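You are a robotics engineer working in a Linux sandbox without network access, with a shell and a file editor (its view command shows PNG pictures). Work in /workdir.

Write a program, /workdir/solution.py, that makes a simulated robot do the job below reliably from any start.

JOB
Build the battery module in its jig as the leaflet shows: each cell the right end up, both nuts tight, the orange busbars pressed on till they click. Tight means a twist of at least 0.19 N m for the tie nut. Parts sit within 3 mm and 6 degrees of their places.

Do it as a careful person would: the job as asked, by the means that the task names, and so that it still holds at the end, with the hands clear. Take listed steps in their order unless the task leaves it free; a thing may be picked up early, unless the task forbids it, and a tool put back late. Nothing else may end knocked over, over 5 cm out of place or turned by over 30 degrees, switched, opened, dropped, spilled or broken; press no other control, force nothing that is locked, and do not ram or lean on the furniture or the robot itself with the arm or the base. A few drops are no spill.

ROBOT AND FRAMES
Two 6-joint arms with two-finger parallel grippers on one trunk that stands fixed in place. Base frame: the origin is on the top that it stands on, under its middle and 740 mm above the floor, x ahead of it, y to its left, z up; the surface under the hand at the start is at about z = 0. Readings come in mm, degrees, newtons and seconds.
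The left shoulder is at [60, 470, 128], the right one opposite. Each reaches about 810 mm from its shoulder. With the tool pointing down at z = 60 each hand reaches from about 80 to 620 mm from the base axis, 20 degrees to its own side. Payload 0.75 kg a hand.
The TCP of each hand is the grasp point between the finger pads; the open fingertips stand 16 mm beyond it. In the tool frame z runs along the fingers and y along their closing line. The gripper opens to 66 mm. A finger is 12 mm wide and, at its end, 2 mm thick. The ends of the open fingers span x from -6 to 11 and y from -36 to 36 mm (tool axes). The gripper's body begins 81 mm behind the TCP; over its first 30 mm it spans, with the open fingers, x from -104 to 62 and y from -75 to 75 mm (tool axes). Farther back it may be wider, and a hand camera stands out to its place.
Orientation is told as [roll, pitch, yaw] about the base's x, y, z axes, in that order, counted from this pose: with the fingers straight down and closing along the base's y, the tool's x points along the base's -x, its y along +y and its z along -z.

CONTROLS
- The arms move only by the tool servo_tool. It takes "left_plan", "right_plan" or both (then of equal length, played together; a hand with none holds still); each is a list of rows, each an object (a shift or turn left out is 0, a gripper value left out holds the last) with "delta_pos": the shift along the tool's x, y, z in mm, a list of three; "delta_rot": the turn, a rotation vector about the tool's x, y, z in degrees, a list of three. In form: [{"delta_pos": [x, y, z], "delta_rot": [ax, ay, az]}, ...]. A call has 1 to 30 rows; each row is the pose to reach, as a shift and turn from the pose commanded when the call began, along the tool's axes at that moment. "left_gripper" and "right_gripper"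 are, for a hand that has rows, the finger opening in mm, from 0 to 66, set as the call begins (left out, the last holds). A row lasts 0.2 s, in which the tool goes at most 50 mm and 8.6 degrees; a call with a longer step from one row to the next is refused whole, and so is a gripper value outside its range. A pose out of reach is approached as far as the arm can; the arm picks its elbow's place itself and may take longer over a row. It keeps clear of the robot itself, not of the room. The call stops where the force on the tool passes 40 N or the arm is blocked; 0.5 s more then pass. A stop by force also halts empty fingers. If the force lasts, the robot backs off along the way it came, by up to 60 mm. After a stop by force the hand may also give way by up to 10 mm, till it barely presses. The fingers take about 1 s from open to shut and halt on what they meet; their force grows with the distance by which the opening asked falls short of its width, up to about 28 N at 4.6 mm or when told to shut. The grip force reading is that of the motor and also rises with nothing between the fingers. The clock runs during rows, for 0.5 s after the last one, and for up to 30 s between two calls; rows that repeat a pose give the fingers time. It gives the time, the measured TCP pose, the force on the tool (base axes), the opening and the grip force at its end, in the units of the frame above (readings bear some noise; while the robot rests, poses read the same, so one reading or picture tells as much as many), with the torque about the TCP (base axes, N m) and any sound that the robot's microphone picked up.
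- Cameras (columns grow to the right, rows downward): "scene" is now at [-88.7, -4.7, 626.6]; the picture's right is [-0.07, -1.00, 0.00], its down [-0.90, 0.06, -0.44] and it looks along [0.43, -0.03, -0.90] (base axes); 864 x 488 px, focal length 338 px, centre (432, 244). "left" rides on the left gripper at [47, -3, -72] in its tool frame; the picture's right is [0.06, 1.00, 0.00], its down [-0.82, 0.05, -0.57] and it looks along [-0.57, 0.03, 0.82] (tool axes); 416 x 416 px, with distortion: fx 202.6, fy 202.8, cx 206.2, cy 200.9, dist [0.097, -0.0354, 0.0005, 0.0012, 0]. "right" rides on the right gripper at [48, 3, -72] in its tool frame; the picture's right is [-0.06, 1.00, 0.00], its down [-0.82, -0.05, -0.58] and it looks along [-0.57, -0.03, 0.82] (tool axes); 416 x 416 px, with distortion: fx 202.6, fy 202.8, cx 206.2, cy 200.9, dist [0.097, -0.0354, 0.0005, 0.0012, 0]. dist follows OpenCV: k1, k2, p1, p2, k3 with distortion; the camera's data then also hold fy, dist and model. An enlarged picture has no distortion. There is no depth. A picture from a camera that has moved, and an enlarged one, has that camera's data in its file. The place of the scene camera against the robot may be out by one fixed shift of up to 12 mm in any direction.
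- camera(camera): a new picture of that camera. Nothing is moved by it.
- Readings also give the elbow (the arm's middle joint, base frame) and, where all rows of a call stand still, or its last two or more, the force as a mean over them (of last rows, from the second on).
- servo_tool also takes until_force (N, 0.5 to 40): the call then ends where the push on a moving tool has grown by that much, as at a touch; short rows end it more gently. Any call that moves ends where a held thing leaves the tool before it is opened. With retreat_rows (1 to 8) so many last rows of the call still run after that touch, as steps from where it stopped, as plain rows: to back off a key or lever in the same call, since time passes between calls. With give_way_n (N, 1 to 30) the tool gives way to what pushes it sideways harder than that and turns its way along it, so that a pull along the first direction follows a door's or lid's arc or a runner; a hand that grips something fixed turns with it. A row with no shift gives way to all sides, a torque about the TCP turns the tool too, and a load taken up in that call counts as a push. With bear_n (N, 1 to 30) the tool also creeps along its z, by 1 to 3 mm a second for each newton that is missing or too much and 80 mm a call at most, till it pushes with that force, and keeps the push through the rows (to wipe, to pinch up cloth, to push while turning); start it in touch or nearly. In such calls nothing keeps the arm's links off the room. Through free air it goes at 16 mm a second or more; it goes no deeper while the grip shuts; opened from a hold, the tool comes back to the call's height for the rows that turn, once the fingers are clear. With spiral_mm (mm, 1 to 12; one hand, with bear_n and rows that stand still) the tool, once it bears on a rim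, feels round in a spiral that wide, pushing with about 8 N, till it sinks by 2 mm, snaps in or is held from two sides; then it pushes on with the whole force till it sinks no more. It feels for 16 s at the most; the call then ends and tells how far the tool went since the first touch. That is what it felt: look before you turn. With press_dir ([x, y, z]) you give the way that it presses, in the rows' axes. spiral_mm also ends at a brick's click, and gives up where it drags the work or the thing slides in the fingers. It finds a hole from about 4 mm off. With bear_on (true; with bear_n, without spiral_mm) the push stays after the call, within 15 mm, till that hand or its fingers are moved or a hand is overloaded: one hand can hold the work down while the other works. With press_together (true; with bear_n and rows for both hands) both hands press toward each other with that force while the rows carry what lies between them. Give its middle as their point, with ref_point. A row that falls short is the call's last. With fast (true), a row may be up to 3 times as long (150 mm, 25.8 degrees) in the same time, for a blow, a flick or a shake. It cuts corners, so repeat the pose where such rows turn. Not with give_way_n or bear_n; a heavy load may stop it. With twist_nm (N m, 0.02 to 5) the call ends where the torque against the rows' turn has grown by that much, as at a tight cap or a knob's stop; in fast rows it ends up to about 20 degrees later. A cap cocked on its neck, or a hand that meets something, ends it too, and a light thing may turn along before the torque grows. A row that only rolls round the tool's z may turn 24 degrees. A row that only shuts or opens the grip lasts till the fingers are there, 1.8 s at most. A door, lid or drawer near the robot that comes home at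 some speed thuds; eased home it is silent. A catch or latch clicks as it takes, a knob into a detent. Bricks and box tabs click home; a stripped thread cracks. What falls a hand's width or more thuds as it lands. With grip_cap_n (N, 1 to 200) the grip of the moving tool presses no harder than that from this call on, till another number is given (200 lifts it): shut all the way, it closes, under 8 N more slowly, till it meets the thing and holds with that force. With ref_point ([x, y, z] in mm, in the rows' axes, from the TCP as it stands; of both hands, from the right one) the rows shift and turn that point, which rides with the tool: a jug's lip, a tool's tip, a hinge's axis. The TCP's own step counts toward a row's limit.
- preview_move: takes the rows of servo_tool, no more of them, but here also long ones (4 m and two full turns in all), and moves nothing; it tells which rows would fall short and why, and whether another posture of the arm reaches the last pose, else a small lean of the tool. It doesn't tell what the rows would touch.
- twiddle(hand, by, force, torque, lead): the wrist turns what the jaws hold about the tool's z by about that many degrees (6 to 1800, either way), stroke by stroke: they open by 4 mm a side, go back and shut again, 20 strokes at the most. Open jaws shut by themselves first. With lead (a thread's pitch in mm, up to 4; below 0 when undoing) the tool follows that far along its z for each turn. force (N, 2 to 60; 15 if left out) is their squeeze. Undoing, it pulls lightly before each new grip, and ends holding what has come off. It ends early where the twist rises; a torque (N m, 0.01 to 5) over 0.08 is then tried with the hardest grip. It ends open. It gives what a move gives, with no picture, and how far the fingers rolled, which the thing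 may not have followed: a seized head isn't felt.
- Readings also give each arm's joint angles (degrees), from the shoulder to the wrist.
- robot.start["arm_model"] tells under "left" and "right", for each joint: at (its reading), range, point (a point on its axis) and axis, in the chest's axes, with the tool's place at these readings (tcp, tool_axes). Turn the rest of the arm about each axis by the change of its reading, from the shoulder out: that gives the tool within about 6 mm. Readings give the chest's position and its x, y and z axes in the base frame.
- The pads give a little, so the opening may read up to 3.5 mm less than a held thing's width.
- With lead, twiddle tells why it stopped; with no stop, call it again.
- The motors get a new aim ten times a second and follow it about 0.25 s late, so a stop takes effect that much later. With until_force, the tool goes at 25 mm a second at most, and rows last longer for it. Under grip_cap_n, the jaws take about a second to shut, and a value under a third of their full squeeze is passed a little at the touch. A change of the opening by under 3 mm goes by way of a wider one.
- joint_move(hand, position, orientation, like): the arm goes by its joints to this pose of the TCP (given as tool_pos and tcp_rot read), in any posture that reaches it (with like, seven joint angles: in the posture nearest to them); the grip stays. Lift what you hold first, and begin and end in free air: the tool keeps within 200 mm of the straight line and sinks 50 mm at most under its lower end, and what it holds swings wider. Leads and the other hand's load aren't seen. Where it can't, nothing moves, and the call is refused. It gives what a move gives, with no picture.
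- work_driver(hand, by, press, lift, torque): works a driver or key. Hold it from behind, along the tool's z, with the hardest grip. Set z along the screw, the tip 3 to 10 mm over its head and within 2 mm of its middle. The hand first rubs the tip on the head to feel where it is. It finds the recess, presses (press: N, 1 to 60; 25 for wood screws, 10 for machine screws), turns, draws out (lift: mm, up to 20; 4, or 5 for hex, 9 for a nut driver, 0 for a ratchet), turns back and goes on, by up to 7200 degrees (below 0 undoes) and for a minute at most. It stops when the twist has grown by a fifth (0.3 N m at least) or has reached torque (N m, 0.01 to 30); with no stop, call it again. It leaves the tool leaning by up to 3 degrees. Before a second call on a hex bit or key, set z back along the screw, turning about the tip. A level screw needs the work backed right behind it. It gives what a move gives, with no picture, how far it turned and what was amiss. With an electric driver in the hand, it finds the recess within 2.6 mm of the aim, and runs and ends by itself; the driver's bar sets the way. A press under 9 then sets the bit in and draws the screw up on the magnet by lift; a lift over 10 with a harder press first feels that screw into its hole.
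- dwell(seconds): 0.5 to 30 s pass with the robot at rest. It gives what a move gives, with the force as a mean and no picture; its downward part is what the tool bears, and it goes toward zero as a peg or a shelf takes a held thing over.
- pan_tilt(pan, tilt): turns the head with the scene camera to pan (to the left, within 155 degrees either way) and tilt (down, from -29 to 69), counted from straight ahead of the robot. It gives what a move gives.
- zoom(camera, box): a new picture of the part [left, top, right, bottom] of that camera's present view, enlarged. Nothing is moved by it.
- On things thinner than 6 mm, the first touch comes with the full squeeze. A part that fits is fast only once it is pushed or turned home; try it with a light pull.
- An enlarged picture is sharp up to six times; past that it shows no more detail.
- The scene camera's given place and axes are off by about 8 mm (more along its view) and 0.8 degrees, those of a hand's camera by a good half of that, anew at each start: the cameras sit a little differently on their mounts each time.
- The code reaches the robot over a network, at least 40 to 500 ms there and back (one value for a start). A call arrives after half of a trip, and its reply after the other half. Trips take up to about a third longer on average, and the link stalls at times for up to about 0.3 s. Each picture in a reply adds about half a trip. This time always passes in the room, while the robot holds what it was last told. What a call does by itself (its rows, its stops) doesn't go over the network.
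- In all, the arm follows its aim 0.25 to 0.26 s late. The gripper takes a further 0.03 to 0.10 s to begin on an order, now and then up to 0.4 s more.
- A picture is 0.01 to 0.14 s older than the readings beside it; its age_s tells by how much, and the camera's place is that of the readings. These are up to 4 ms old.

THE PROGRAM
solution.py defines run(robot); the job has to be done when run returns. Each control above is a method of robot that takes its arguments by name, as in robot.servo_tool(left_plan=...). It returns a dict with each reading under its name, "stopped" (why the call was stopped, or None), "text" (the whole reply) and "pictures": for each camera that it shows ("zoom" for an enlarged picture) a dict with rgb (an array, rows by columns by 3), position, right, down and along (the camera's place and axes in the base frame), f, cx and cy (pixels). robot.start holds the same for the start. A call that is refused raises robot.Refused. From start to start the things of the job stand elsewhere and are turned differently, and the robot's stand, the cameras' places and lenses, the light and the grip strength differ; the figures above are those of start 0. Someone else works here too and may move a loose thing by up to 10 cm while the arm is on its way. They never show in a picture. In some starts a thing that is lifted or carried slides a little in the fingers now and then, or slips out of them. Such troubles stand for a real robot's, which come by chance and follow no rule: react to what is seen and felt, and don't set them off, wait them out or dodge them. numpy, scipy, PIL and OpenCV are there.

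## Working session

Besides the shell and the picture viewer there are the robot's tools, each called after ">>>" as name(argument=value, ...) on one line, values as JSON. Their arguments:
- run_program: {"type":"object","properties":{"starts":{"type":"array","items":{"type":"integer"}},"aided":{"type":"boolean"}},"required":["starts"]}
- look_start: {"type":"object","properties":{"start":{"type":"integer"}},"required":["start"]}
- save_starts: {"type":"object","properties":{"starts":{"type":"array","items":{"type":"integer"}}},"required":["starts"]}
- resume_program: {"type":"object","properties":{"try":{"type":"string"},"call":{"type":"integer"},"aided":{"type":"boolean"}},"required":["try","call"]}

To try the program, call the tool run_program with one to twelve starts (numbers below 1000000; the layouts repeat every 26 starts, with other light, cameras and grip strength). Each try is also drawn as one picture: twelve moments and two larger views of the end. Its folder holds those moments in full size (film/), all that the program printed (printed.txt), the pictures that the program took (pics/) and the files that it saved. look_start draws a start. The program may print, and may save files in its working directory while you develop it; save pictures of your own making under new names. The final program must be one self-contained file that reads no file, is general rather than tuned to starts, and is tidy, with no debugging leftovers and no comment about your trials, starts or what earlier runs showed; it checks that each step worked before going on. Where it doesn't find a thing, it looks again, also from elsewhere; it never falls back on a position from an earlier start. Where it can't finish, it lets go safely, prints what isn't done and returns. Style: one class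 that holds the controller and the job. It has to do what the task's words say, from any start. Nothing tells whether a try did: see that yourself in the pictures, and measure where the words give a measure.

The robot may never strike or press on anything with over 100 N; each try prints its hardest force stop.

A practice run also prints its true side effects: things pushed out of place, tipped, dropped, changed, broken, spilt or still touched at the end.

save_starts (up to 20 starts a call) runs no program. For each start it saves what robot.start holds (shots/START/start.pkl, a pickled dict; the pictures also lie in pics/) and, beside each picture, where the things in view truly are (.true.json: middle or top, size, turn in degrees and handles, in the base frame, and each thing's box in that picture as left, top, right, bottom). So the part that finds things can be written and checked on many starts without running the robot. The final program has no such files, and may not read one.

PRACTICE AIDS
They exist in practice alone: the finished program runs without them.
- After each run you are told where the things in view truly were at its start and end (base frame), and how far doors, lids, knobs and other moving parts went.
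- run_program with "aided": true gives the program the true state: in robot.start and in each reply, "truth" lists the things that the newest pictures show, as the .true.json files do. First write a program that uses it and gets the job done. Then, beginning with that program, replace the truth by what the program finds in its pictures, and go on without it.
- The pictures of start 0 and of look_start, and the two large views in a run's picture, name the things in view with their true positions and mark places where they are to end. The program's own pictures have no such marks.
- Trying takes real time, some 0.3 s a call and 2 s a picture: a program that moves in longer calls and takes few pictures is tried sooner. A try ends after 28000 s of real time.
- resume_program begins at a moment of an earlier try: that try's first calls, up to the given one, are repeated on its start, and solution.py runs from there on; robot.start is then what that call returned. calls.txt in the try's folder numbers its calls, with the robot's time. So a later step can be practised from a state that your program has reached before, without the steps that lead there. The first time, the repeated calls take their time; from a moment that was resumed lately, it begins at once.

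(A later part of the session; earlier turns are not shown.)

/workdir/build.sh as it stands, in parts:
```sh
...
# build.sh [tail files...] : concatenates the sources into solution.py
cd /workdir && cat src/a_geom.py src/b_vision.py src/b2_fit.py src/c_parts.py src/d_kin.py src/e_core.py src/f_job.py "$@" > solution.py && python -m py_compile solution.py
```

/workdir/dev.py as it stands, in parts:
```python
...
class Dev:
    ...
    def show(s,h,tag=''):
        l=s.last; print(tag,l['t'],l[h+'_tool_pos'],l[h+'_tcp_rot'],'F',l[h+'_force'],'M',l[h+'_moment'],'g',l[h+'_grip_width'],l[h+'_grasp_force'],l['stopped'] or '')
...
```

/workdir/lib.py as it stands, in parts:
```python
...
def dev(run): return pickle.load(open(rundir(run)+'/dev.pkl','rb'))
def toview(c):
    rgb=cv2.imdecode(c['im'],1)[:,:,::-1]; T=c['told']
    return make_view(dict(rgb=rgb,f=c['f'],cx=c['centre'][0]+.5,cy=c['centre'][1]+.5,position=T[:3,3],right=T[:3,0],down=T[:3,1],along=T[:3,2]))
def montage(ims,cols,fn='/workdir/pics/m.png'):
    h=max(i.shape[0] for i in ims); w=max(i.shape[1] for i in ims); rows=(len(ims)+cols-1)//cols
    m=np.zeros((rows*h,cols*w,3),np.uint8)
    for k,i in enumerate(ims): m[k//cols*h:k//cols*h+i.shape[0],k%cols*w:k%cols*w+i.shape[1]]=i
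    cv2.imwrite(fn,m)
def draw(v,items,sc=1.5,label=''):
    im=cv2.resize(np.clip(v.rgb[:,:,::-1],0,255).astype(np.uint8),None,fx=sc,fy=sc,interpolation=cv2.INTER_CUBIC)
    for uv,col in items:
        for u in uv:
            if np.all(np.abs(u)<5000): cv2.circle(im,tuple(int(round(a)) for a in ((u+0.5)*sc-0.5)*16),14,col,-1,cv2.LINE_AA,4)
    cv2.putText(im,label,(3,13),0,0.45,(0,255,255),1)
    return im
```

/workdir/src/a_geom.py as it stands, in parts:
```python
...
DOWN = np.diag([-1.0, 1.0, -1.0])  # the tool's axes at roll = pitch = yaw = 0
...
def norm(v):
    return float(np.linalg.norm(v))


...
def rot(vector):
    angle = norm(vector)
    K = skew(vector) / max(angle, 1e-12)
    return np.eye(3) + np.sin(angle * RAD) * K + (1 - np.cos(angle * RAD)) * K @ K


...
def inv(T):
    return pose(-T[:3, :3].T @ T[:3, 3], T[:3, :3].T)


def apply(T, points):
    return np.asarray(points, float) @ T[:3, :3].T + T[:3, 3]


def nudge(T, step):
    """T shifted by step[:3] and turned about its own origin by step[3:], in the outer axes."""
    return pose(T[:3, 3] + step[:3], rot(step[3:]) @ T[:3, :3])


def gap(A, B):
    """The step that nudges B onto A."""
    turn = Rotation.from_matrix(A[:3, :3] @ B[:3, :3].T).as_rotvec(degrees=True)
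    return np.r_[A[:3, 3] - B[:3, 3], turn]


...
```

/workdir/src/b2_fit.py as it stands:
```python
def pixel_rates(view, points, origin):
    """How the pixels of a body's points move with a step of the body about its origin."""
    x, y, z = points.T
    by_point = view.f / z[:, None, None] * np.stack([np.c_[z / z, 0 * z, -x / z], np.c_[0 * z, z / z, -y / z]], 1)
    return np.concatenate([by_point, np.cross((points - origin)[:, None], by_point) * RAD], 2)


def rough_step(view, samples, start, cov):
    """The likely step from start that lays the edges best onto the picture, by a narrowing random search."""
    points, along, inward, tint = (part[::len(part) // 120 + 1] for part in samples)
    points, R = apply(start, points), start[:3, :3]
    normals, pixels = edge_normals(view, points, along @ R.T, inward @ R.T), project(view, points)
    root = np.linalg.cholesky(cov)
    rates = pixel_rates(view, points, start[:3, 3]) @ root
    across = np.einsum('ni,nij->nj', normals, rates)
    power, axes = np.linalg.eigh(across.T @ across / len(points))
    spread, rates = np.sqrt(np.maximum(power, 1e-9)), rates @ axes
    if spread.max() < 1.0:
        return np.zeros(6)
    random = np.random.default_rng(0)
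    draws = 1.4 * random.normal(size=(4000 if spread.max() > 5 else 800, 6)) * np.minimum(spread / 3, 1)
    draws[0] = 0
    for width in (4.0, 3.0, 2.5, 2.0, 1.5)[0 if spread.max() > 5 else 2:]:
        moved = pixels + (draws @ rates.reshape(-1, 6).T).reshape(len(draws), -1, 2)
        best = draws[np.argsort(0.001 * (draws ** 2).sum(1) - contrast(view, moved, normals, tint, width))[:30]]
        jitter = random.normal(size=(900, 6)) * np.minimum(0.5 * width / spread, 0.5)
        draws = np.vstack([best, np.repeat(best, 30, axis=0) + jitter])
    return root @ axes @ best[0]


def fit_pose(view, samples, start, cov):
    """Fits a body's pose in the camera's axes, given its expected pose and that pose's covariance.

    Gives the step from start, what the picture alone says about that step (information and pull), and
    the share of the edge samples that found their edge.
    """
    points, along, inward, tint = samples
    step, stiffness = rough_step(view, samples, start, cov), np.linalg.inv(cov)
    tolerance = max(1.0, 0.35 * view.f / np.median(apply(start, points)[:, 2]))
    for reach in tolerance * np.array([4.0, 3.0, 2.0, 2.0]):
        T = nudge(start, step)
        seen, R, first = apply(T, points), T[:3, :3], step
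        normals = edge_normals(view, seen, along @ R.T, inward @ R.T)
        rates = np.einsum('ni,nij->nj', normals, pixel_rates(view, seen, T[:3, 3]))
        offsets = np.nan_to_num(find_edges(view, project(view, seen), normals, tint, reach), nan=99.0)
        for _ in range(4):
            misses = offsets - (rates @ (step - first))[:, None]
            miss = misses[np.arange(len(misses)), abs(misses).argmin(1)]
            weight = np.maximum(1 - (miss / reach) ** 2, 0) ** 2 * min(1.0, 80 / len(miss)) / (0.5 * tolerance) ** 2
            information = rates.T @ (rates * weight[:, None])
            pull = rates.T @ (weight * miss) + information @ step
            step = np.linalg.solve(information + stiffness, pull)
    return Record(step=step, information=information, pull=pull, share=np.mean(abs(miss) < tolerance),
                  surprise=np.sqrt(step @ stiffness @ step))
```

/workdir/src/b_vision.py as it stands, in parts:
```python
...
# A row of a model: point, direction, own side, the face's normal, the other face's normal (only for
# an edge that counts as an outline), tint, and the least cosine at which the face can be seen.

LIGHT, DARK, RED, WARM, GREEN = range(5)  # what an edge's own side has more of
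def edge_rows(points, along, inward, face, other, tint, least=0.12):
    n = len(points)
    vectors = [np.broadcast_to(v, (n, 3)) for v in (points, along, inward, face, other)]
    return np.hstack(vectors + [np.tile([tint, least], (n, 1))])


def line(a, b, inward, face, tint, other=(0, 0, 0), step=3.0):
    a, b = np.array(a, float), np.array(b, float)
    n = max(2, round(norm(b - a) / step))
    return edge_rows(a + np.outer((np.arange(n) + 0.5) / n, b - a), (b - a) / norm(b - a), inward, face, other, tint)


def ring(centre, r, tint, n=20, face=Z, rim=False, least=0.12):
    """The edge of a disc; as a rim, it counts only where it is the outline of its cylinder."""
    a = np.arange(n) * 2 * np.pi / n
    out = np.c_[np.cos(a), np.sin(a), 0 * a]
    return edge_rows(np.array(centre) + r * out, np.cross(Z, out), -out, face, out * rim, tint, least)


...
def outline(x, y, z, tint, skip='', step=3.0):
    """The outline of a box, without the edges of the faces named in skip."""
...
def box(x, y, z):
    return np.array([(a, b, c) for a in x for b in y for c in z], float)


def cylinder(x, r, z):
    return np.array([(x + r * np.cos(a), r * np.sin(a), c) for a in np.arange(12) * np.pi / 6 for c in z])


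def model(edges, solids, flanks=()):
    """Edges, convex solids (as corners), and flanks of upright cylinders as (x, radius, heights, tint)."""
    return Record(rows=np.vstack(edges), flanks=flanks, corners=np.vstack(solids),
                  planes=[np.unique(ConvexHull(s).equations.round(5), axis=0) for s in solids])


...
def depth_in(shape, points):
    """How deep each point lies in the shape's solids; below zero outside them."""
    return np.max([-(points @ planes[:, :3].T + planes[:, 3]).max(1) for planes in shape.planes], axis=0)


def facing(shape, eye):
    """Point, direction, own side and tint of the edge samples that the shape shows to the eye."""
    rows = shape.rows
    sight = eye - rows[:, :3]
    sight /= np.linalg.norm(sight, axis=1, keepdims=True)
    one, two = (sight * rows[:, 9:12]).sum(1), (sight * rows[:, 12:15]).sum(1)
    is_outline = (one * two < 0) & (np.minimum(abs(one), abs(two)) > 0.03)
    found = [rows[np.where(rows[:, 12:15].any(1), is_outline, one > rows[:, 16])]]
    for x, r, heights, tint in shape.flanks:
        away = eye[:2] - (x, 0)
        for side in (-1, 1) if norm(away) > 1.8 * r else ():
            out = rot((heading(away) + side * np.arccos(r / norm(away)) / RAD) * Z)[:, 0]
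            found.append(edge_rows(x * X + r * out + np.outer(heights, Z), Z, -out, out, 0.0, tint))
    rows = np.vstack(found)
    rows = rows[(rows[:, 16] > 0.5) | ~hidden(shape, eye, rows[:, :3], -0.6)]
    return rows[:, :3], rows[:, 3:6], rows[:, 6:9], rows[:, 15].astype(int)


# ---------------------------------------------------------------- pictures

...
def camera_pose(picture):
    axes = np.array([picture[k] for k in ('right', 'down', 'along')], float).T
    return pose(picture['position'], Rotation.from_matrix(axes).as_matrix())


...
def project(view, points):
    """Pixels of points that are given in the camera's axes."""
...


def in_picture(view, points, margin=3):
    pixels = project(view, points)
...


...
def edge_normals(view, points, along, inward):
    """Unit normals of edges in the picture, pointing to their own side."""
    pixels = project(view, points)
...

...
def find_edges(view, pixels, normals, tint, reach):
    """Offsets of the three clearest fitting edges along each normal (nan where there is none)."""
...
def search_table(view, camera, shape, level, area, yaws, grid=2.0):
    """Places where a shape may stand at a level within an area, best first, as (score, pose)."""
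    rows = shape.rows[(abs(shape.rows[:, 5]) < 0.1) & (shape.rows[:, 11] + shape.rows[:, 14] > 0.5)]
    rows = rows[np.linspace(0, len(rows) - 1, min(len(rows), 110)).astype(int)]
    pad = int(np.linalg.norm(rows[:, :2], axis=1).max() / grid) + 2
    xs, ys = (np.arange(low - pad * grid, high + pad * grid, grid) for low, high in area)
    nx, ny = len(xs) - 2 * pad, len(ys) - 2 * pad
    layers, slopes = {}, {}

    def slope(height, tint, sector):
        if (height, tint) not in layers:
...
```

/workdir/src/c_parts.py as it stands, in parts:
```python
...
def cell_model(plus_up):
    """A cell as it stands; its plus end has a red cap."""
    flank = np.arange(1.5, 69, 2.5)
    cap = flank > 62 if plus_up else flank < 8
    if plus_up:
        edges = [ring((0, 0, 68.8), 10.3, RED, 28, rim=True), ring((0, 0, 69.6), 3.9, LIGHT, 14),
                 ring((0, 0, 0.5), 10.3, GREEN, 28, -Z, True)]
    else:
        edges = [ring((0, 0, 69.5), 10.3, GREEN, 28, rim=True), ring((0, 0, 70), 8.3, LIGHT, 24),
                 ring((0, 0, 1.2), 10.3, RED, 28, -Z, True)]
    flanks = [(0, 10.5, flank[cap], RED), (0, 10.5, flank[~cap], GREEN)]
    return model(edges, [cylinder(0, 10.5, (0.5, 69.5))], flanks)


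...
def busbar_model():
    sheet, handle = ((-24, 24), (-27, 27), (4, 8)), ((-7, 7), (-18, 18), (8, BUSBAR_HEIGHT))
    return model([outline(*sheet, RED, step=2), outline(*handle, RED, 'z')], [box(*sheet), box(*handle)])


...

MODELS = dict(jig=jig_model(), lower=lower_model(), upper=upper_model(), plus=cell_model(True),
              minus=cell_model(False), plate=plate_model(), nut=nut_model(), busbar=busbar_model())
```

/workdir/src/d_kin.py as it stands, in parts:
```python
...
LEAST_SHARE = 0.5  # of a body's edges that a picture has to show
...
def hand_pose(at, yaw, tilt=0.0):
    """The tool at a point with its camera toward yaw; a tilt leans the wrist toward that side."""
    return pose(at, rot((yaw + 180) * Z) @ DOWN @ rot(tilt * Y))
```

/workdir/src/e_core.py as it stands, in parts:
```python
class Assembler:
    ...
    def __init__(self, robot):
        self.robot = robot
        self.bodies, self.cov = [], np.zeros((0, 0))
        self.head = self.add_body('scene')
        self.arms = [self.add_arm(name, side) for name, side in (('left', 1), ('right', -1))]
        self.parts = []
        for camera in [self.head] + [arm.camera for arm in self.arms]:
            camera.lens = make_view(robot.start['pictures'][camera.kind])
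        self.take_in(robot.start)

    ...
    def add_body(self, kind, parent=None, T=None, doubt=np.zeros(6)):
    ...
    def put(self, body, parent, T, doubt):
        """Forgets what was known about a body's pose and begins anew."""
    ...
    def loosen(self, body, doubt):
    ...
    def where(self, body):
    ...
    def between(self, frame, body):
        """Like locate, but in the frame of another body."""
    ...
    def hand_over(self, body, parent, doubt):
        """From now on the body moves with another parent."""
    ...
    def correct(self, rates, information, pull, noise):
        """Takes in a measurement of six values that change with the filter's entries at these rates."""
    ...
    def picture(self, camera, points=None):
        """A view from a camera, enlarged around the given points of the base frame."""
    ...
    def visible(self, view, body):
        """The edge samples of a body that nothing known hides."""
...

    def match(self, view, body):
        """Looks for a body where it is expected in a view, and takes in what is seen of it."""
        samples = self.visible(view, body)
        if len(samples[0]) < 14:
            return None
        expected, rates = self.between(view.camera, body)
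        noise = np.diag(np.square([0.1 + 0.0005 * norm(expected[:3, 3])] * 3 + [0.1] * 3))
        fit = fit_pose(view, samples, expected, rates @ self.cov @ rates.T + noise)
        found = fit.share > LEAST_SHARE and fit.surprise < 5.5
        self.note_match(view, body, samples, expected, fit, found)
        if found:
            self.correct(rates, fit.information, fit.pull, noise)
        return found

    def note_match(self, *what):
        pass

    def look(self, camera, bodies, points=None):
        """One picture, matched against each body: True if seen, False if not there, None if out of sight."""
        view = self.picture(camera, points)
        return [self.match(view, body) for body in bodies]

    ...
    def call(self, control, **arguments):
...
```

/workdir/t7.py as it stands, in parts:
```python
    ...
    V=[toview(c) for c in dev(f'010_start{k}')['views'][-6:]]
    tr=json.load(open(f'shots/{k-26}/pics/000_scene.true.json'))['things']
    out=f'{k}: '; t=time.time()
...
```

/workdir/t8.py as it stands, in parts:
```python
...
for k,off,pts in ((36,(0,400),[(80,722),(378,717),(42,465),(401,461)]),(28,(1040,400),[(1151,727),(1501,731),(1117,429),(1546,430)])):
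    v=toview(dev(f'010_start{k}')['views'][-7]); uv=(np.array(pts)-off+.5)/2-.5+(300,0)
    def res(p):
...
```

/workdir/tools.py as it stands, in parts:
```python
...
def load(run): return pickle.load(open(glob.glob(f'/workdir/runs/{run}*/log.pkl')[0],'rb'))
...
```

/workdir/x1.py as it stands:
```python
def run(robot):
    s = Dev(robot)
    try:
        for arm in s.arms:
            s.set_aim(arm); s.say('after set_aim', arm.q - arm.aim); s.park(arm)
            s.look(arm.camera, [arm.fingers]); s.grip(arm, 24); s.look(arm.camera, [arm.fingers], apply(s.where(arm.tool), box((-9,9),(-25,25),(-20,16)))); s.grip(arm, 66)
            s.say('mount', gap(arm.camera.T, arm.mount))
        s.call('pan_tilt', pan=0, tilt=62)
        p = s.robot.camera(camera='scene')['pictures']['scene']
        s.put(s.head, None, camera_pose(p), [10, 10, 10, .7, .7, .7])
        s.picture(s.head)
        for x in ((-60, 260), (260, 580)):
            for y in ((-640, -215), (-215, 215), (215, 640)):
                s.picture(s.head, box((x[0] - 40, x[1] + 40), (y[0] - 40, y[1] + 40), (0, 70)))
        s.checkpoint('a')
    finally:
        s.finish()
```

```bash
cd /workdir && python - <<'E'
p='src/d_kin.py'; s=open(p).read()
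s=s.replace("@ DOWN @ rot(tilt * Y))","@ DOWN @ rot(-tilt * Y))")
open(p,'w').write(s)
p='src/b_vision.py'; s=open(p).read()
s=s.replace('''def ring(centre, r, tint, n=20, face=Z, rim=False, least=0.12):
    """The edge of a disc; as a rim, it counts only where it is the outline of its cylinder."""
    a = np.arange(n) * 2 * np.pi / n
    out = np.c_[np.cos(a), np.sin(a), 0 * a]
    return edge_rows(np.array(centre) + r * out, np.cross(Z, out), -out, face, out * rim, tint, least)
''','''def ring(centre, r, tint, n=20, face=Z, rim=False, least=0.12, own=-1):
    """The edge of a disc; as a rim, it counts only where it is the outline of its cylinder."""
    a = np.arange(n) * 2 * np.pi / n
    out = np.c_[np.cos(a), np.sin(a), 0 * a]
    return edge_rows(np.array(centre) + r * out, np.cross(Z, out), own * out, face, out * rim, tint, least)
''')
open(p,'w').write(s)
p='src/c_parts.py'; s=open(p).read()
s=s.replace("ring((0, 0, 70), 8.3, LIGHT, 24)","ring((0, 0, 70), 8.3, GREEN, 24, own=1)")
s=s.replace("ring((0, 0, 69.6), 3.9, LIGHT, 14)","ring((0, 0, 69.4), 5.0, RED, 14, own=1)")
s=s.replace('''MODELS = dict(''','''def leaflet_model():
    """The leaflet's stand, with its origin in the middle of its foot; it leans back along x."""
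    edges = [line((0, -210, 0), (0, 210, 0), X, Z, LIGHT, step=8)]
    edges += [line((3, y, 4), (40, y, 61), -np.sign(y) * Y, Z, LIGHT) for y in (-214, 214)]
    edges += [line((3, y, 4), (33, y, 4), -np.sign(y) * Y, Z, LIGHT, step=1) for y in ()]
    return model(edges, [np.array([(x, y, z) for x, z in ((0, 0), (165, 253), (330, 0)) for y in (-214, 214)])])


def stand_model():
    """The robot's pole and the feet of its arms."""
    feet = [cylinder(60, r, z) + y * Y for y in (-470, 470) for r, z in ((120, (0, 25)), (75, (0, 190)))]
    return model([ring((0, 0, 0), 45, DARK)], [cylinder(0, 50, (0, 20)), cylinder(0, 35, (0, 600))] + feet)


MODELS = dict(leaflet=leaflet_model(), stand=stand_model(), ''')
s=s.replace('''    edges += [line((3, y, 4), (33, y, 4), -np.sign(y) * Y, Z, LIGHT, step=1) for y in ()]
''','')
open(p,'w').write(s)
E
cat > fd.py <<'E'
# generic dimension fit: views = [(view, T_cam_part, mask_fn)], builder(d) -> model
from lib import *
def fit_dims(builder,d,obs,free=None,rounds=8,prior=(3,3,3,2,2,2),show=None):
    d=dict(d); free=free or list(d); Ts=[o[1].copy() for o in obs]
    for rd in range(rounds):
        m=builder(d); ms=[builder({**d,k:d[k]+0.01}) for k in free]
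        A=np.eye(len(free))*0.3; b=np.zeros(len(free)); keep=[]; shares=[]; ims=[]
        for i,(v,T0,mask,*rest) in enumerate(obs):
            T=Ts[i]; eye=inv(T)[:3,3]; S=facing(m,eye); p=apply(T,S[0]); ok=in_picture(v,p)&mask(S[0],p)
            if ok.sum()<10: keep.append(None); continue
            R=T[:3,:3]; n=edge_normals(v,p,S[1]@R.T,S[2]@R.T); u=project(v,p); D=[]
            for mk in ms:
                Pk=facing(mk,eye)[0]; j=np.linalg.norm(S[0][:,None]-Pk[None],axis=2).argmin(1); dp=Pk[j]-S[0]; dp[np.linalg.norm(dp,axis=1)>.05]=0
                D.append(((project(v,apply(T,S[0]+dp))-u)*n).sum(1)/.01)
            D=np.array(D).T[ok]; J=np.einsum('ni,nij->nj',n,pixel_rates(v,p,T[:3,3]))[ok]
            tol=max(1,.35*v.f/np.median(p[:,2])); reach=tol*(5 if rd<rounds/2 else 2.5)
            off=np.nan_to_num(find_edges(v,u[ok],n[ok],S[3][ok],reach),nan=99); r=off[np.arange(len(off)),abs(off).argmin(1)]
            w=np.maximum(0,1-(r/reach)**2)**2/(.5*tol)**2; pr=rest[0] if rest else np.diag(1/np.array(prior,float)**2)
            Hi=np.linalg.inv(J.T@(J*w[:,None])+pr); g=J.T@(w*r)-pr@gap(T,T0); B=D.T@(J*w[:,None])
            A+=D.T@(D*w[:,None])-B@Hi@B.T; b+=D.T@(w*r)-B@Hi@g; keep.append((Hi,g,B)); shares.append((abs(r)<tol).mean())
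            if show and rd==rounds-1 and i in show:
                good=abs(r)<tol; im=draw(v,[(u[ok][good],(0,255,255)),(u[ok][~good],(255,0,255))],2)
                lo=np.maximum(u[ok].min(0)*2-25,0).astype(int); hi=(u[ok].max(0)*2+25).astype(int); im=im[lo[1]:hi[1],lo[0]:hi[0]]
                ims.append(cv2.resize(im,None,fx=380/max(im.shape),fy=380/max(im.shape),interpolation=cv2.INTER_AREA))
        x=np.linalg.solve(A,b)
        for k,dx in zip(free,x): d[k]+=dx
        for i,kp in enumerate(keep):
            if kp: Ts[i]=nudge(Ts[i],kp[0]@(kp[1]-kp[2].T@x))
    print({k:(round(float(d[k]),2),round(float(s),2)) for k,s in zip(free,np.sqrt(np.diag(np.linalg.inv(A))))},'share',np.round(np.percentile(shares,[5,50,95]),2),len(shares))
    return d,ims
E
cat > src/f_job.py <<'E'

    # ------------------------------------------------------------ finding the parts

    def aim_head(self, pan, tilt):
        self.call('pan_tilt', pan=pan, tilt=tilt)
        told = camera_pose(self.robot.camera(camera='scene')['pictures']['scene'])
        self.put(self.head, None, told, [10, 10, 10, 0.7, 0.7, 0.7])

    def add_part(self, kind, T):
        """A part that may rest on the table about there."""
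        part = self.spare.pop() if self.spare else self.add_body(kind)
        part.kind, part.shape, part.floor = kind, MODELS[kind], KINDS[kind].floor
        self.put(part, None, T, KINDS[kind].resting)
        self.parts.append(part)
        return part

    def forget(self, part):
        self.parts.remove(part)
        self.spare.append(part)

    def loose(self, kind):
        return [part for part in self.parts if part.kind == kind and part.parent is None]

    def is_taken(self, T):
        """Whether a known thing already is where another would stand."""
        spots = [T[:3, 3] + height * Z for height in (4, 12)]
        return any(depth_in(other.shape, apply(inv(self.where(other)), spots)).max() > -6 for other in self.parts)

    def find(self, kind, count, views):
        """Adds the best places for a kind of part in views of the table, until there are `count` of them."""
        spec, found = KINDS[kind], []
        for view, area in views:
            camera = self.where(view.camera)
            for score, T in search_table(view, camera, MODELS[kind], spec.level, area, spec.yaws, spec.grid):
                if score > 0.3 and not self.is_taken(T):
                    found.append((score, T, view))
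        graded = []
        for score, T, view in sorted(found, key=lambda item: -item[0])[:2 * count + 6]:
            part = self.add_part(kind, T)
            self.hand_over(part, view.camera, np.zeros(6))
            fit = self.try_fit(view, part)
            self.forget(part)
            graded.append((score + (fit.share if fit else 0.0), T, view))
        for grade, T, view in sorted(graded, key=lambda item: -item[0]):
            if len(self.loose(kind)) < count and not self.is_taken(T):
                part = self.add_part(kind, T)
                self.loosen(part, [12, 12, 0, 0, 0, 0])
                if not self.match(view, part, near=T):
                    self.forget(part)
        return self.loose(kind)
E
python - <<'E'
import pickle
L=pickle.load(open('/workdir/runs/005_start1/log.pkl','rb'))
print(len(L))
E
```

```text
126
```

```bash
cd /workdir && python - <<'E'
p='src/e_core.py'; s=open(p).read()
a=s.index("    def match(self, view, body):"); b=s.index("    def note_match(")
s=s[:a]+'''    def fit(self, view, body, within=None):
        """Looks for a body where it is expected in a view, or only within so many mm and degrees of that."""
        samples = self.visible(view, body)
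        if len(samples[0]) < 14:
            return None
        expected, rates = self.between(view.camera, body)
        noise = np.diag(np.square([0.1 + 0.0005 * norm(expected[:3, 3])] * 3 + [0.1] * 3))
        cov = rates @ self.cov @ rates.T + noise
        if within:
            cov = np.linalg.inv(np.linalg.inv(cov) + np.eye(6) / within ** 2)
        fit = fit_pose(view, samples, expected, cov)
        fit.rates, fit.noise, fit.good = rates, noise, fit.share > LEAST_SHARE and fit.surprise < 5.5
        self.note_match(view, body, samples, expected, fit, fit.good)
        return fit

    def match(self, view, body, within=None):
        """Takes in what a view shows of a body: True if seen, False if not there, None if out of sight."""
        fit = self.fit(view, body, within)
        if fit and fit.good:
            self.correct(fit.rates, fit.information, fit.pull, fit.noise)
        return fit and fit.good

'''+s[b:]
s=s.replace('''        """One picture, matched against each body: True if seen, False if not there, None if out of sight."""
''','')
s=s.replace('''        self.parts = []
''','''        self.parts, self.spare = [], []
        self.stand = self.add_body('stand')
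''')
open(p,'w').write(s)
p='src/f_job.py'; s=open(p).read()
a=s.index("    def find(self")
s=s[:a]+'''    def find(self, kind, count, views):
        """Adds the best places for a kind of part in views of the table, until there are `count` of them."""
        spec, places, graded = KINDS[kind], [], []
        for view, area in views:
            found = search_table(view, self.where(view.camera), MODELS[kind], spec.level, area, spec.yaws, spec.grid)
            places += [(score, T, view) for score, T in found if score > 0.3]
        for score, T, view in sorted(places, key=lambda place: -place[0]):
            if len(graded) < 2 * count + 6 and not self.is_taken(T):
                part = self.add_part(kind, T)
                fit = self.fit(view, part, within=3.0)
                graded += [(score + fit.share, T, view)] if fit and fit.good else []
                self.forget(part)
        for grade, T, view in sorted(graded, key=lambda place: -place[0]):
            if len(self.loose(kind)) < count and not self.is_taken(T):
                part = self.add_part(kind, T)
                self.note_find(kind, grade, T, [g[0] for g in graded])
                if not self.match(view, part, within=3.0):
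                    self.forget(part)
        return self.loose(kind)

    def note_find(self, *what):
        pass

    def table_views(self):
        """Enlarged scene pictures that cover the table, each with its area."""
        areas = [(x, y) for x in ((-80, 270), (270, 620)) for y in ((-660, -220), (-220, 220), (220, 660))]
        return [(self.picture(self.head, box(np.add(x, (-30, 30)), np.add(y, (-30, 30)), (0, 70))), (x, y))
                for x, y in areas]
'''
open(p,'w').write(s)
p='src/c_parts.py'; s=open(p).read()
s+='''

def describe(level, yaws, grid, slack, rock, floor=-99.0):
    """How a kind of part is sought: the level it rests at, give or take `slack` mm and `rock` degrees."""
    spin = 20.0 if len(yaws) > 1 else 0.0
    return Record(level=level, yaws=yaws, grid=grid, floor=floor, resting=[30.0, 30.0, slack, rock, rock, spin])


KINDS = dict(jig=describe(0, range(-130, -49, 2), 2.0, 0.2, 0.05), leaflet=describe(0, range(-30, 31, 2), 4.0, 0.5, 0.1),
             lower=describe(0, range(0, 360, 3), 2.0, 0.2, 0.1), upper=describe(0, range(0, 180, 3), 2.0, 0.2, 0.1),
             plate=describe(0, range(0, 180, 3), 2.0, 0.2, 0.2), busbar=describe(5, range(0, 180, 6), 2.0, 1.5, 3.0),
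             nut=describe(0, [0], 1.0, 0.2, 0.2), plus=describe(4, [0], 1.0, 0.4, 1.0, 28.0),
             minus=describe(4, [0], 1.0, 0.4, 1.0, 28.0))
'''
open(p,'w').write(s)
E
cat > t9.py <<'E'
from lib import *
exec(open('src/e_core.py').read()+open('src/f_job.py').read())
class Fake:
    def __init__(s,k): s.start=pickle.load(open(f'shots/{k%26}/start.pkl','rb'))
class T9(Assembler):
    def note_find(s,kind,grade,T,gs): s.gs[kind]=sorted(gs)[::-1]; s.got.setdefault(kind,[]).append(grade)
    def note_match(s,view,body,samples,expected,fit,found): s.last[body.slot.start]=(view,project(view,apply(nudge(expected,fit.step),samples[0])),fit.share)
tiles=[(x,y) for x in ((-60,260),(260,580)) for y in ((-640,-215),(-215,215),(215,640))]
for k in eval(sys.argv[1]):
    D=dev(f'010_start{k}'); C=D['views'][-7:]; V=[toview(c) for c in C]; s=T9(Fake(k)); s.gs={}; s.got={}; s.last={}
    for a in s.arms: a.q=C[0]['q'][a.name]
    s.put(s.head,None,V[0].told,[10,10,10,.7,.7,.7])
    for v in V: v.camera=s.head
    tr=json.load(open(f'shots/{k-26}/pics/000_scene.true.json'))['things']; out=f'{k}:'; t=time.time()
    for kind,n,tn in (('jig',1,None),('leaflet',1,None),('lower',1,'lower'),('upper',1,'upper'),('plus',6,'mod'),('minus',6,'mod'),('plate',1,'cool'),('busbar',3,None),('nut',2,None)):
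        P=s.find(kind,n,list(zip(V[1:],tiles)) if kind not in ('leaflet',) else [(V[0],((400,640),(-300,300)))])
        g=s.gs.get(kind,[]); low=min(s.got.get(kind,[0])); rest=[x for x in g if x<low-1e-9]
        out+=f' {kind[:3]}{"" if len(P)==n else "!!"} {low:.2f}/{(rest or [0])[0]:.2f} s{min([s.last[p.slot.start][2] for p in P] or [0]):.2f}'
        if tn and P:
            c=np.array([a['centre'][:2] for a in tr if a['name'].startswith(tn)]); out+=' e%.0f'%max(np.linalg.norm(c-p.T[:2,3],axis=1).min() for p in P)
    print(out,round(time.time()-t))
    if len(sys.argv)>2:
        montage([draw(v,[(s.last[p.slot.start][1],(0,255,255)) for p in s.parts if s.last[p.slot.start][0] is v],1) for v in (V[0],V[4],V[5],V[6])],2)
E
python t9.py "range(27,39)" 1
```

```text
27: jig 1.80/1.48 s1.00 lea 2.00/1.36 s1.00 low 1.50/1.10 s0.88 e19 upp 1.88/1.26 s1.00 e18 plu 1.53/1.21 s0.66 e17 min 1.10/0.00 s0.72 e19 pla 1.92/1.33 s1.00 e15 bus 1.56/0.00 s0.84 nut 1.61/1.33 s0.83 13
28: jig 1.86/1.50 s0.97 lea 1.97/1.10 s1.00 low 1.44/1.01 s0.78 e17 upp 1.84/1.29 s1.00 e14 plu!! 1.40/0.00 s0.52 e18 min 1.03/0.00 s0.69 e19 pla 1.90/1.39 s0.94 e19 bus 1.54/0.00 s0.84 nut 1.62/1.32 s0.85 14
29: jig 1.76/1.37 s0.97 lea 1.95/1.50 s1.00 low 1.48/1.05 s0.83 e6 upp 1.97/1.27 s1.00 e5 plu 1.48/0.00 s0.63 e3 min 1.09/0.85 s0.68 e5 pla 1.74/0.96 s1.00 e3 bus 1.51/0.00 s0.84 nut 1.62/1.27 s0.86 16
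30: jig 1.84/0.00 s1.00 lea 1.97/0.89 s1.00 low 1.52/1.01 s0.90 e5 upp 1.98/1.29 s1.00 e5 plu!! 1.32/0.00 s0.53 e7 min 1.09/0.00 s0.69 e8 pla 1.94/1.09 s0.97 e7 bus 1.45/0.00 s0.76 nut 1.58/1.51 s0.83 9
31: jig 1.88/1.06 s0.97 lea!! 0.00/0.00 s0.00 low 1.35/0.00 s0.70 e13 upp 1.92/1.35 s0.99 e11 plu 1.40/0.00 s0.56 e11 min!! 1.11/0.00 s0.64 e9 pla 1.88/0.00 s1.00 e7 bus 1.51/0.00 s0.80 nut 1.54/1.30 s0.79 8
32: jig 1.74/1.07 s0.97 lea 1.95/0.00 s1.00 low 1.51/1.02 s0.86 e13 upp 1.95/1.29 s1.00 e11 plu 1.47/0.00 s0.63 e9 min 1.03/0.00 s0.62 e12 pla 1.89/1.54 s0.97 e6 bus 1.46/0.00 s0.77 nut 1.59/1.34 s0.84 8
33: jig 1.82/0.00 s0.96 lea 1.88/0.00 s1.00 low 1.41/0.97 s0.82 e7 upp 1.95/1.28 s1.00 e7 plu 1.41/0.00 s0.53 e7 min!! 1.03/0.00 s0.69 e8 pla 1.94/1.57 s0.96 e3 bus 1.50/0.00 s0.85 nut 1.65/1.39 s0.88 10
34: jig 1.68/0.00 s0.99 lea 1.97/1.39 s1.00 low 1.39/1.02 s0.82 e9 upp 1.95/1.29 s1.00 e10 plu 1.36/0.00 s0.55 e13 min!! 1.00/0.00 s0.69 e14 pla 1.86/0.00 s0.89 e11 bus 1.54/0.00 s0.80 nut 1.64/1.31 s0.86 10
35: jig 1.82/0.00 s0.96 lea!! 0.00/0.00 s0.00 low 1.53/1.11 s0.85 e10 upp 1.94/1.27 s1.00 e8 plu!! 1.37/0.00 s0.52 e9 min 1.06/0.00 s0.74 e9 pla 1.79/1.68 s0.97 e35 bus 1.47/1.29 s0.78 nut 1.61/1.36 s0.87 11
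36: jig 1.84/0.00 s0.99 lea 1.23/0.99 s0.57 low 1.56/1.12 s0.92 e12 upp 1.98/1.28 s0.99 e12 plu 1.47/0.00 s0.61 e8 min 1.10/0.00 s0.68 e11 pla 1.93/1.01 s0.99 e3 bus 1.57/0.00 s0.83 nut 1.60/1.37 s0.87 9
37: jig 1.68/0.94 s0.97 lea 1.98/1.13 s1.00 low 1.48/1.05 s0.86 e12 upp 1.99/1.32 s1.00 e11 plu!! 1.36/0.00 s0.52 e15 min 0.94/0.00 s0.57 e14 pla 1.92/1.34 s0.96 e11 bus 1.55/0.00 s0.84 nut 1.62/1.43 s0.82 11
38: jig 1.77/1.05 s0.95 lea!! 0.00/0.00 s0.00 low 1.56/1.09 s0.80 e14 upp 1.95/1.26 s1.00 e14 plu!! 1.38/1.13 s0.55 e11 min 0.97/0.00 s0.68 e13 pla 1.86/1.05 s1.00 e6 bus 1.55/1.22 s0.86 nut 1.57/1.28 s0.80 13
```

View /workdir/pics/m.png

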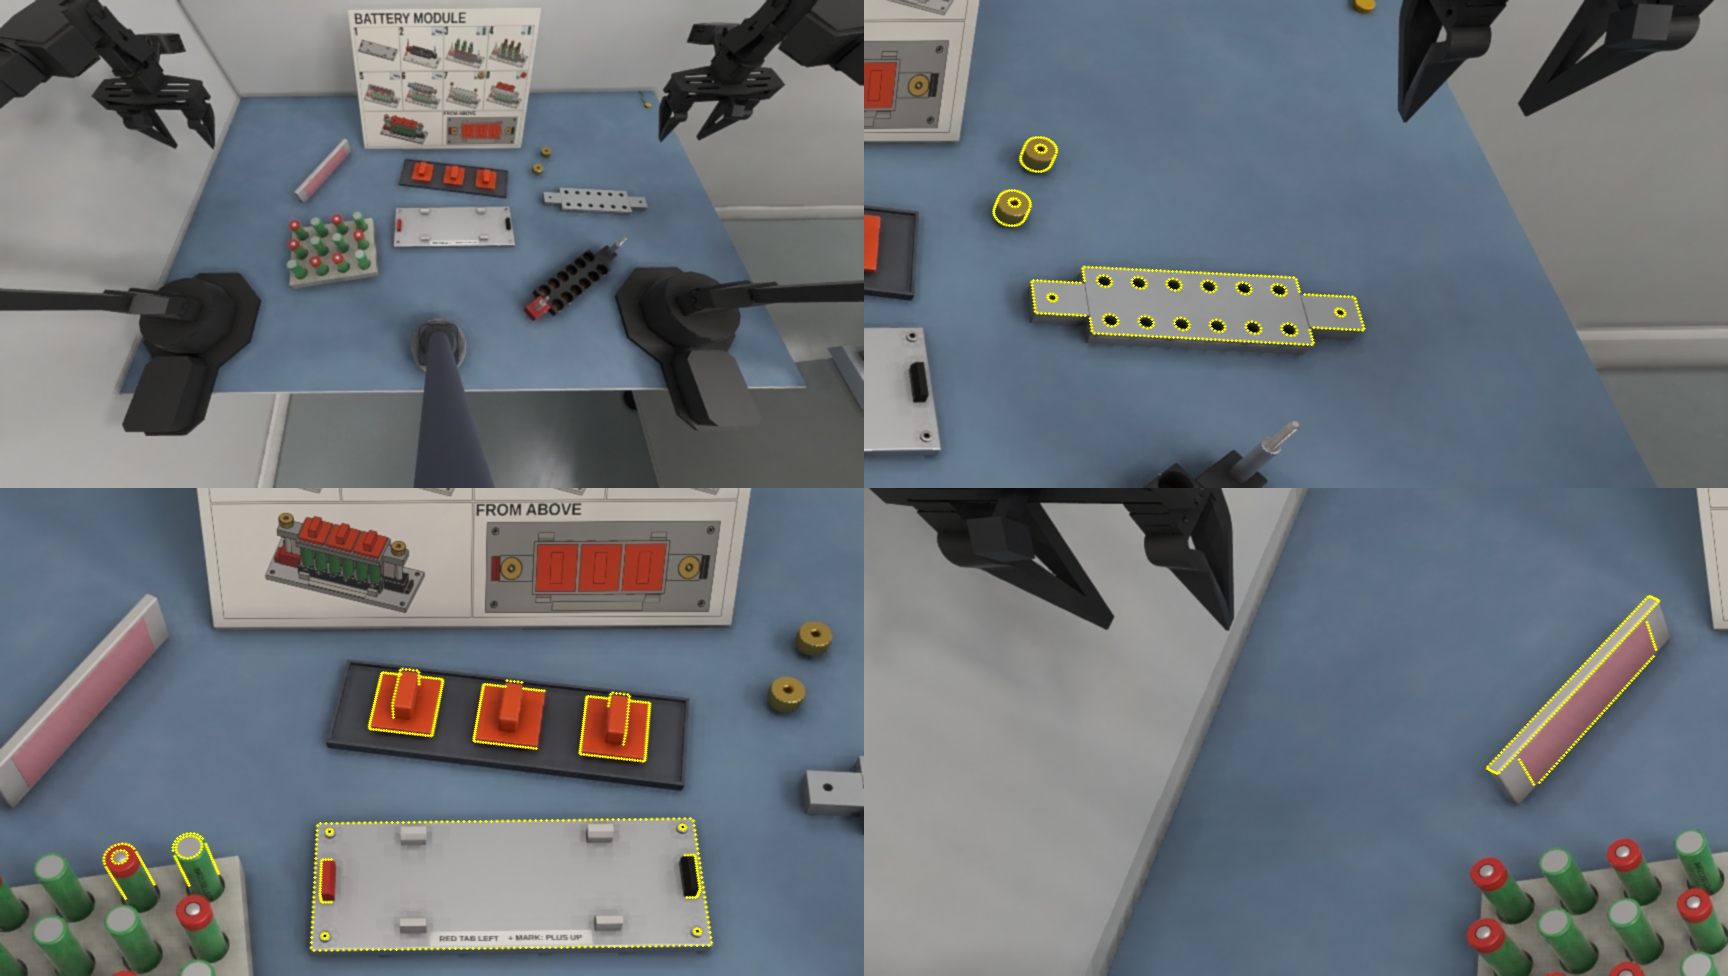

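```bash
cd /workdir && cat > t10.py <<'E'
from lib import *
L=pickle.load(open('runs/005_start1/log.pkl','rb'))
ims=[]
for i,(x0,y0,x1,y1) in ((9,(20,10,170,160)),(9,(240,105,390,255)),(9,(165,265,315,415)),(4,(160,100,310,250)),(4,(300,85,450,235)),(11,(0,0,416,416)),(13,(0,0,416,416)),(7,(330,220,480,370))):
    im=L[i]['pic']['rgb'][y0:y1,x0:x1,::-1]; ims.append(cv2.resize(im,(400,400),interpolation=cv2.INTER_CUBIC))
montage(ims,4,'pics/m0.png')
E
python t10.py
```

```text
(no output)
```

View /workdir/pics/m0.png

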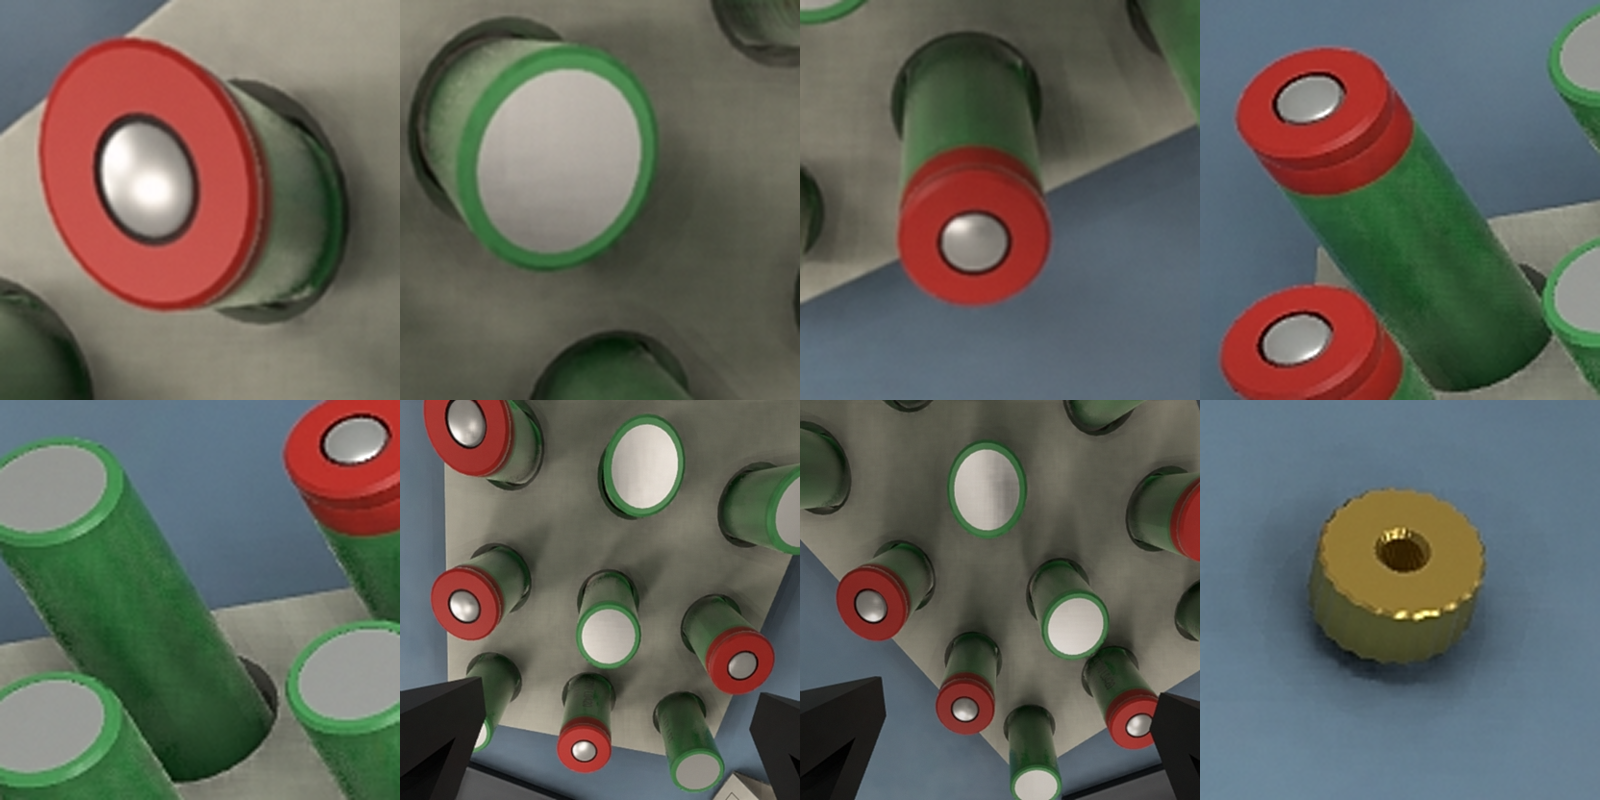

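```bash
cd /workdir && python - <<'E'
p='src/b_vision.py'; s=open(p).read()
s=s.replace('''# an edge that counts as an outline), tint, and the least cosine at which the face can be seen.''','''# an edge that counts as an outline), tint, the least cosine at which the face can be seen, and whether
# the edge is sure to show.''')
s=s.replace("np.tile([tint, least], (n, 1))])\n","np.tile([tint, least, 1.0], (n, 1))])\n\n\ndef faint(rows):\n    return np.c_[rows[:, :17], np.zeros(len(rows))]\n")
s=s.replace("found.append(edge_rows(x * X + r * out + np.outer(heights, Z), Z, -out, out, 0.0, tint))","found.append(faint(edge_rows(x * X + r * out + np.outer(heights, Z), Z, -out, out, 0.0, tint)))")
s=s.replace("rows[:, 6:9], rows[:, 15].astype(int)\n","rows[:, 6:9], rows[:, 15].astype(int), rows[:, 17] > 0\n")
s=s.replace('"""Point, direction, own side and tint of','"""Point, direction, own side, tint and sureness of')
s=s.replace("rows = shape.rows[(abs(shape.rows[:, 5]) < 0.1) & (shape.rows[:, 11] + shape.rows[:, 14] > 0.5)]","rows = shape.rows[(abs(shape.rows[:, 5]) < 0.1) & (shape.rows[:, 11] + shape.rows[:, 14] > 0.5) & (shape.rows[:, 17] > 0)]")
open(p,'w').write(s)
p='src/b2_fit.py'; s=open(p).read()
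s=s.replace("points, along, inward, tint = (part","points, along, inward, tint, _ = (part").replace("points, along, inward, tint = samples","points, along, inward, tint, sure = samples")
s=s.replace("share=np.mean(abs(miss) < tolerance)","share=np.mean(abs(miss[sure]) < tolerance)").replace("the share of the edge samples","the share of the sure edge samples")
open(p,'w').write(s)
p='src/e_core.py'; s=open(p).read()
s=s.replace("if len(samples[0]) < 14:","if samples[4].sum() < 14:")
open(p,'w').write(s)
p='src/c_parts.py'; s=open(p).read()
s=s.replace("cap = flank > 62 if plus_up else flank < 8","cap = flank > 60 if plus_up else flank < 10")
s=s.replace('''        edges = [ring((0, 0, 68.8), 10.3, RED, 28, rim=True), ring((0, 0, 69.4), 5.0, RED, 14, own=1),
                 ring((0, 0, 0.5), 10.3, GREEN, 28, -Z, True)]''','''        edges = [ring((0, 0, 68.8), 10.3, RED, 28, rim=True), ring((0, 0, 69.4), 4.8, RED, 16, own=1),
                 faint(ring((0, 0, 0.5), 10.3, GREEN, 28, -Z, True))]''')
s=s.replace("                 ring((0, 0, 1.2), 10.3, RED, 28, -Z, True)]","                 faint(ring((0, 0, 1.2), 10.3, RED, 28, -Z, True))]")
s=s.replace("outline(*handle, RED, 'z')]","faint(outline(*handle, RED, 'z'))]")
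open(p,'w').write(s)
p='src/f_job.py'; s=open(p).read()
s=s.replace("within=3.0","within=1.5 + spec.grid")
s=s.replace('''((-80, 270), (270, 620))''','''((-80, 150), (150, 380), (380, 620))''').replace("np.add(x, (-30, 30)), np.add(y, (-30, 30)), (0, 70)","np.add(x, (-90, 90)), np.add(y, (-60, 60)), (0,)")
open(p,'w').write(s)
E
sed -i "s/if len(sys.argv)>2:/if len(sys.argv)>2 and k==int(sys.argv[2]):/" t9.py
sed -i "s/s.last\[body.slot.start\]=/print('   leaflet',fit.share,fit.surprise,fit.step) if body.kind=='leaflet' and len(sys.argv)>3 else 0; s.last[body.slot.start]=/" t9.py
python t9.py "(31,35,38)" 35 1
```

```text
   leaflet 1.0 5.891709475935855 [-1.88 -1.42  8.2  -0.5  -0.93 -0.53]
   leaflet 0.41836734693877553 3.621622282596234 [-19.35   2.2   -0.79  -0.02  -0.22  -0.23]
   leaflet 0.3469387755102041 1.4981666680565782 [-7.9   1.51 -0.67 -0.01 -0.15 -0.22]
   leaflet 0.3163265306122449 0.23959709634244677 [ 0.13  1.13 -0.55 -0.   -0.09 -0.17]
   leaflet 0.3163265306122449 0.2978111701600065 [ 0.17  1.41 -0.69 -0.   -0.09 -0.18]
   leaflet 0.4897959183673469 2.86785339872297 [  2.19 -12.67   5.65   0.05   2.56   4.83]
31: jig 1.88/1.50 s0.97 lea!! 0.00/0.00 s0.00 low 1.35/0.00 s0.70 e13 upp 1.92/1.35 s0.99 e11 plu 1.74/0.00 s0.90 e11 min!! 1.17/0.00 s0.65 e9 pla 1.87/0.00 s1.00 e8 bus 1.89/0.00 s0.98 nut 1.51/1.29 s0.77 15
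   leaflet 1.0 5.412868592170093 [ 5.46 -2.76  7.58 -0.74 -0.6   0.27]
   leaflet 0.45918367346938777 1.498675521920429 [-8.05 -0.61  0.34 -0.02  0.27  0.58]
   leaflet 0.45918367346938777 0.42165649104188646 [ 0.26  1.47 -0.8   0.01  0.43  0.95]
   leaflet 0.5510204081632653 3.654612544164032 [19.56 -2.46  1.62 -0.01  0.2   0.45]
   leaflet 0.336734693877551 0.9777418257184493 [ 5.22 -0.65  0.38 -0.    0.22  0.43]
   leaflet 0.336734693877551 0.35191684981245264 [ 1.7  -0.34  0.21  0.    0.19  0.44]
   leaflet 0.41836734693877553 0.7357987334097613 [-3.77  1.08 -0.41 -0.02  0.17  0.34]
   leaflet 0.29591836734693877 3.386453040308902 [-16.5   -6.19   1.65   0.15  -0.69  -1.02]
   leaflet 1.0 5.412868592170093 [ 5.46 -2.76  7.58 -0.74 -0.6   0.27]
35: jig 1.82/1.50 s0.96 lea 1.96/1.13 s1.00 low 1.51/1.08 s0.84 e14 upp 1.93/1.27 s1.00 e10 plu 1.60/0.00 s0.72 e9 min 0.93/0.00 s0.73 e10 pla 1.78/1.68 s0.95 e32 bus 1.88/0.00 s0.95 nut 1.57/1.31 s0.85 13
   leaflet 1.0 5.425053858446203 [-1.88 -1.68  7.4  -0.51  0.09  0.16]
   leaflet 0.3877551020408163 1.9160086277082828 [-10.26   0.9   -0.15  -0.02   0.32   0.64]
   leaflet 0.3673469387755102 1.7860024678844113 [-9.64  0.47 -0.2   0.01  0.29  0.61]
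   leaflet 0.3673469387755102 1.9028101157021657 [ 9.33  3.77 -1.8  -0.01  0.4   0.75]
   leaflet 0.5510204081632653 4.808405241865105 [25.51  2.72 -1.02  0.02  0.64  0.8 ]
   leaflet 0.37755102040816324 0.8060119858487719 [ 1.16  3.67 -1.73 -0.    0.37  0.75]
   leaflet 0.5 2.267007828544794 [-5.38 -9.06  3.82  0.1   1.71  3.41]
   leaflet 0.5408163265306123 3.72304599889779 [-15.74  -9.72   4.74   0.07   2.68   5.39]
   leaflet 0.23469387755102042 0.8089586238599197 [-3.91 -1.4   0.78  0.01  0.49  0.98]
   leaflet 1.0 5.425053858446203 [-1.88 -1.68  7.4  -0.51  0.09  0.16]
38: jig 1.77/1.48 s0.95 lea 2.00/1.14 s1.00 low 1.55/1.08 s0.79 e16 upp 1.94/1.26 s1.00 e16 plu 1.83/1.39 s0.97 e13 min 1.03/0.00 s0.68 e15 pla 1.86/0.00 s1.00 e8 bus 1.88/0.00 s0.99 nut 1.58/1.26 s0.79 15
```

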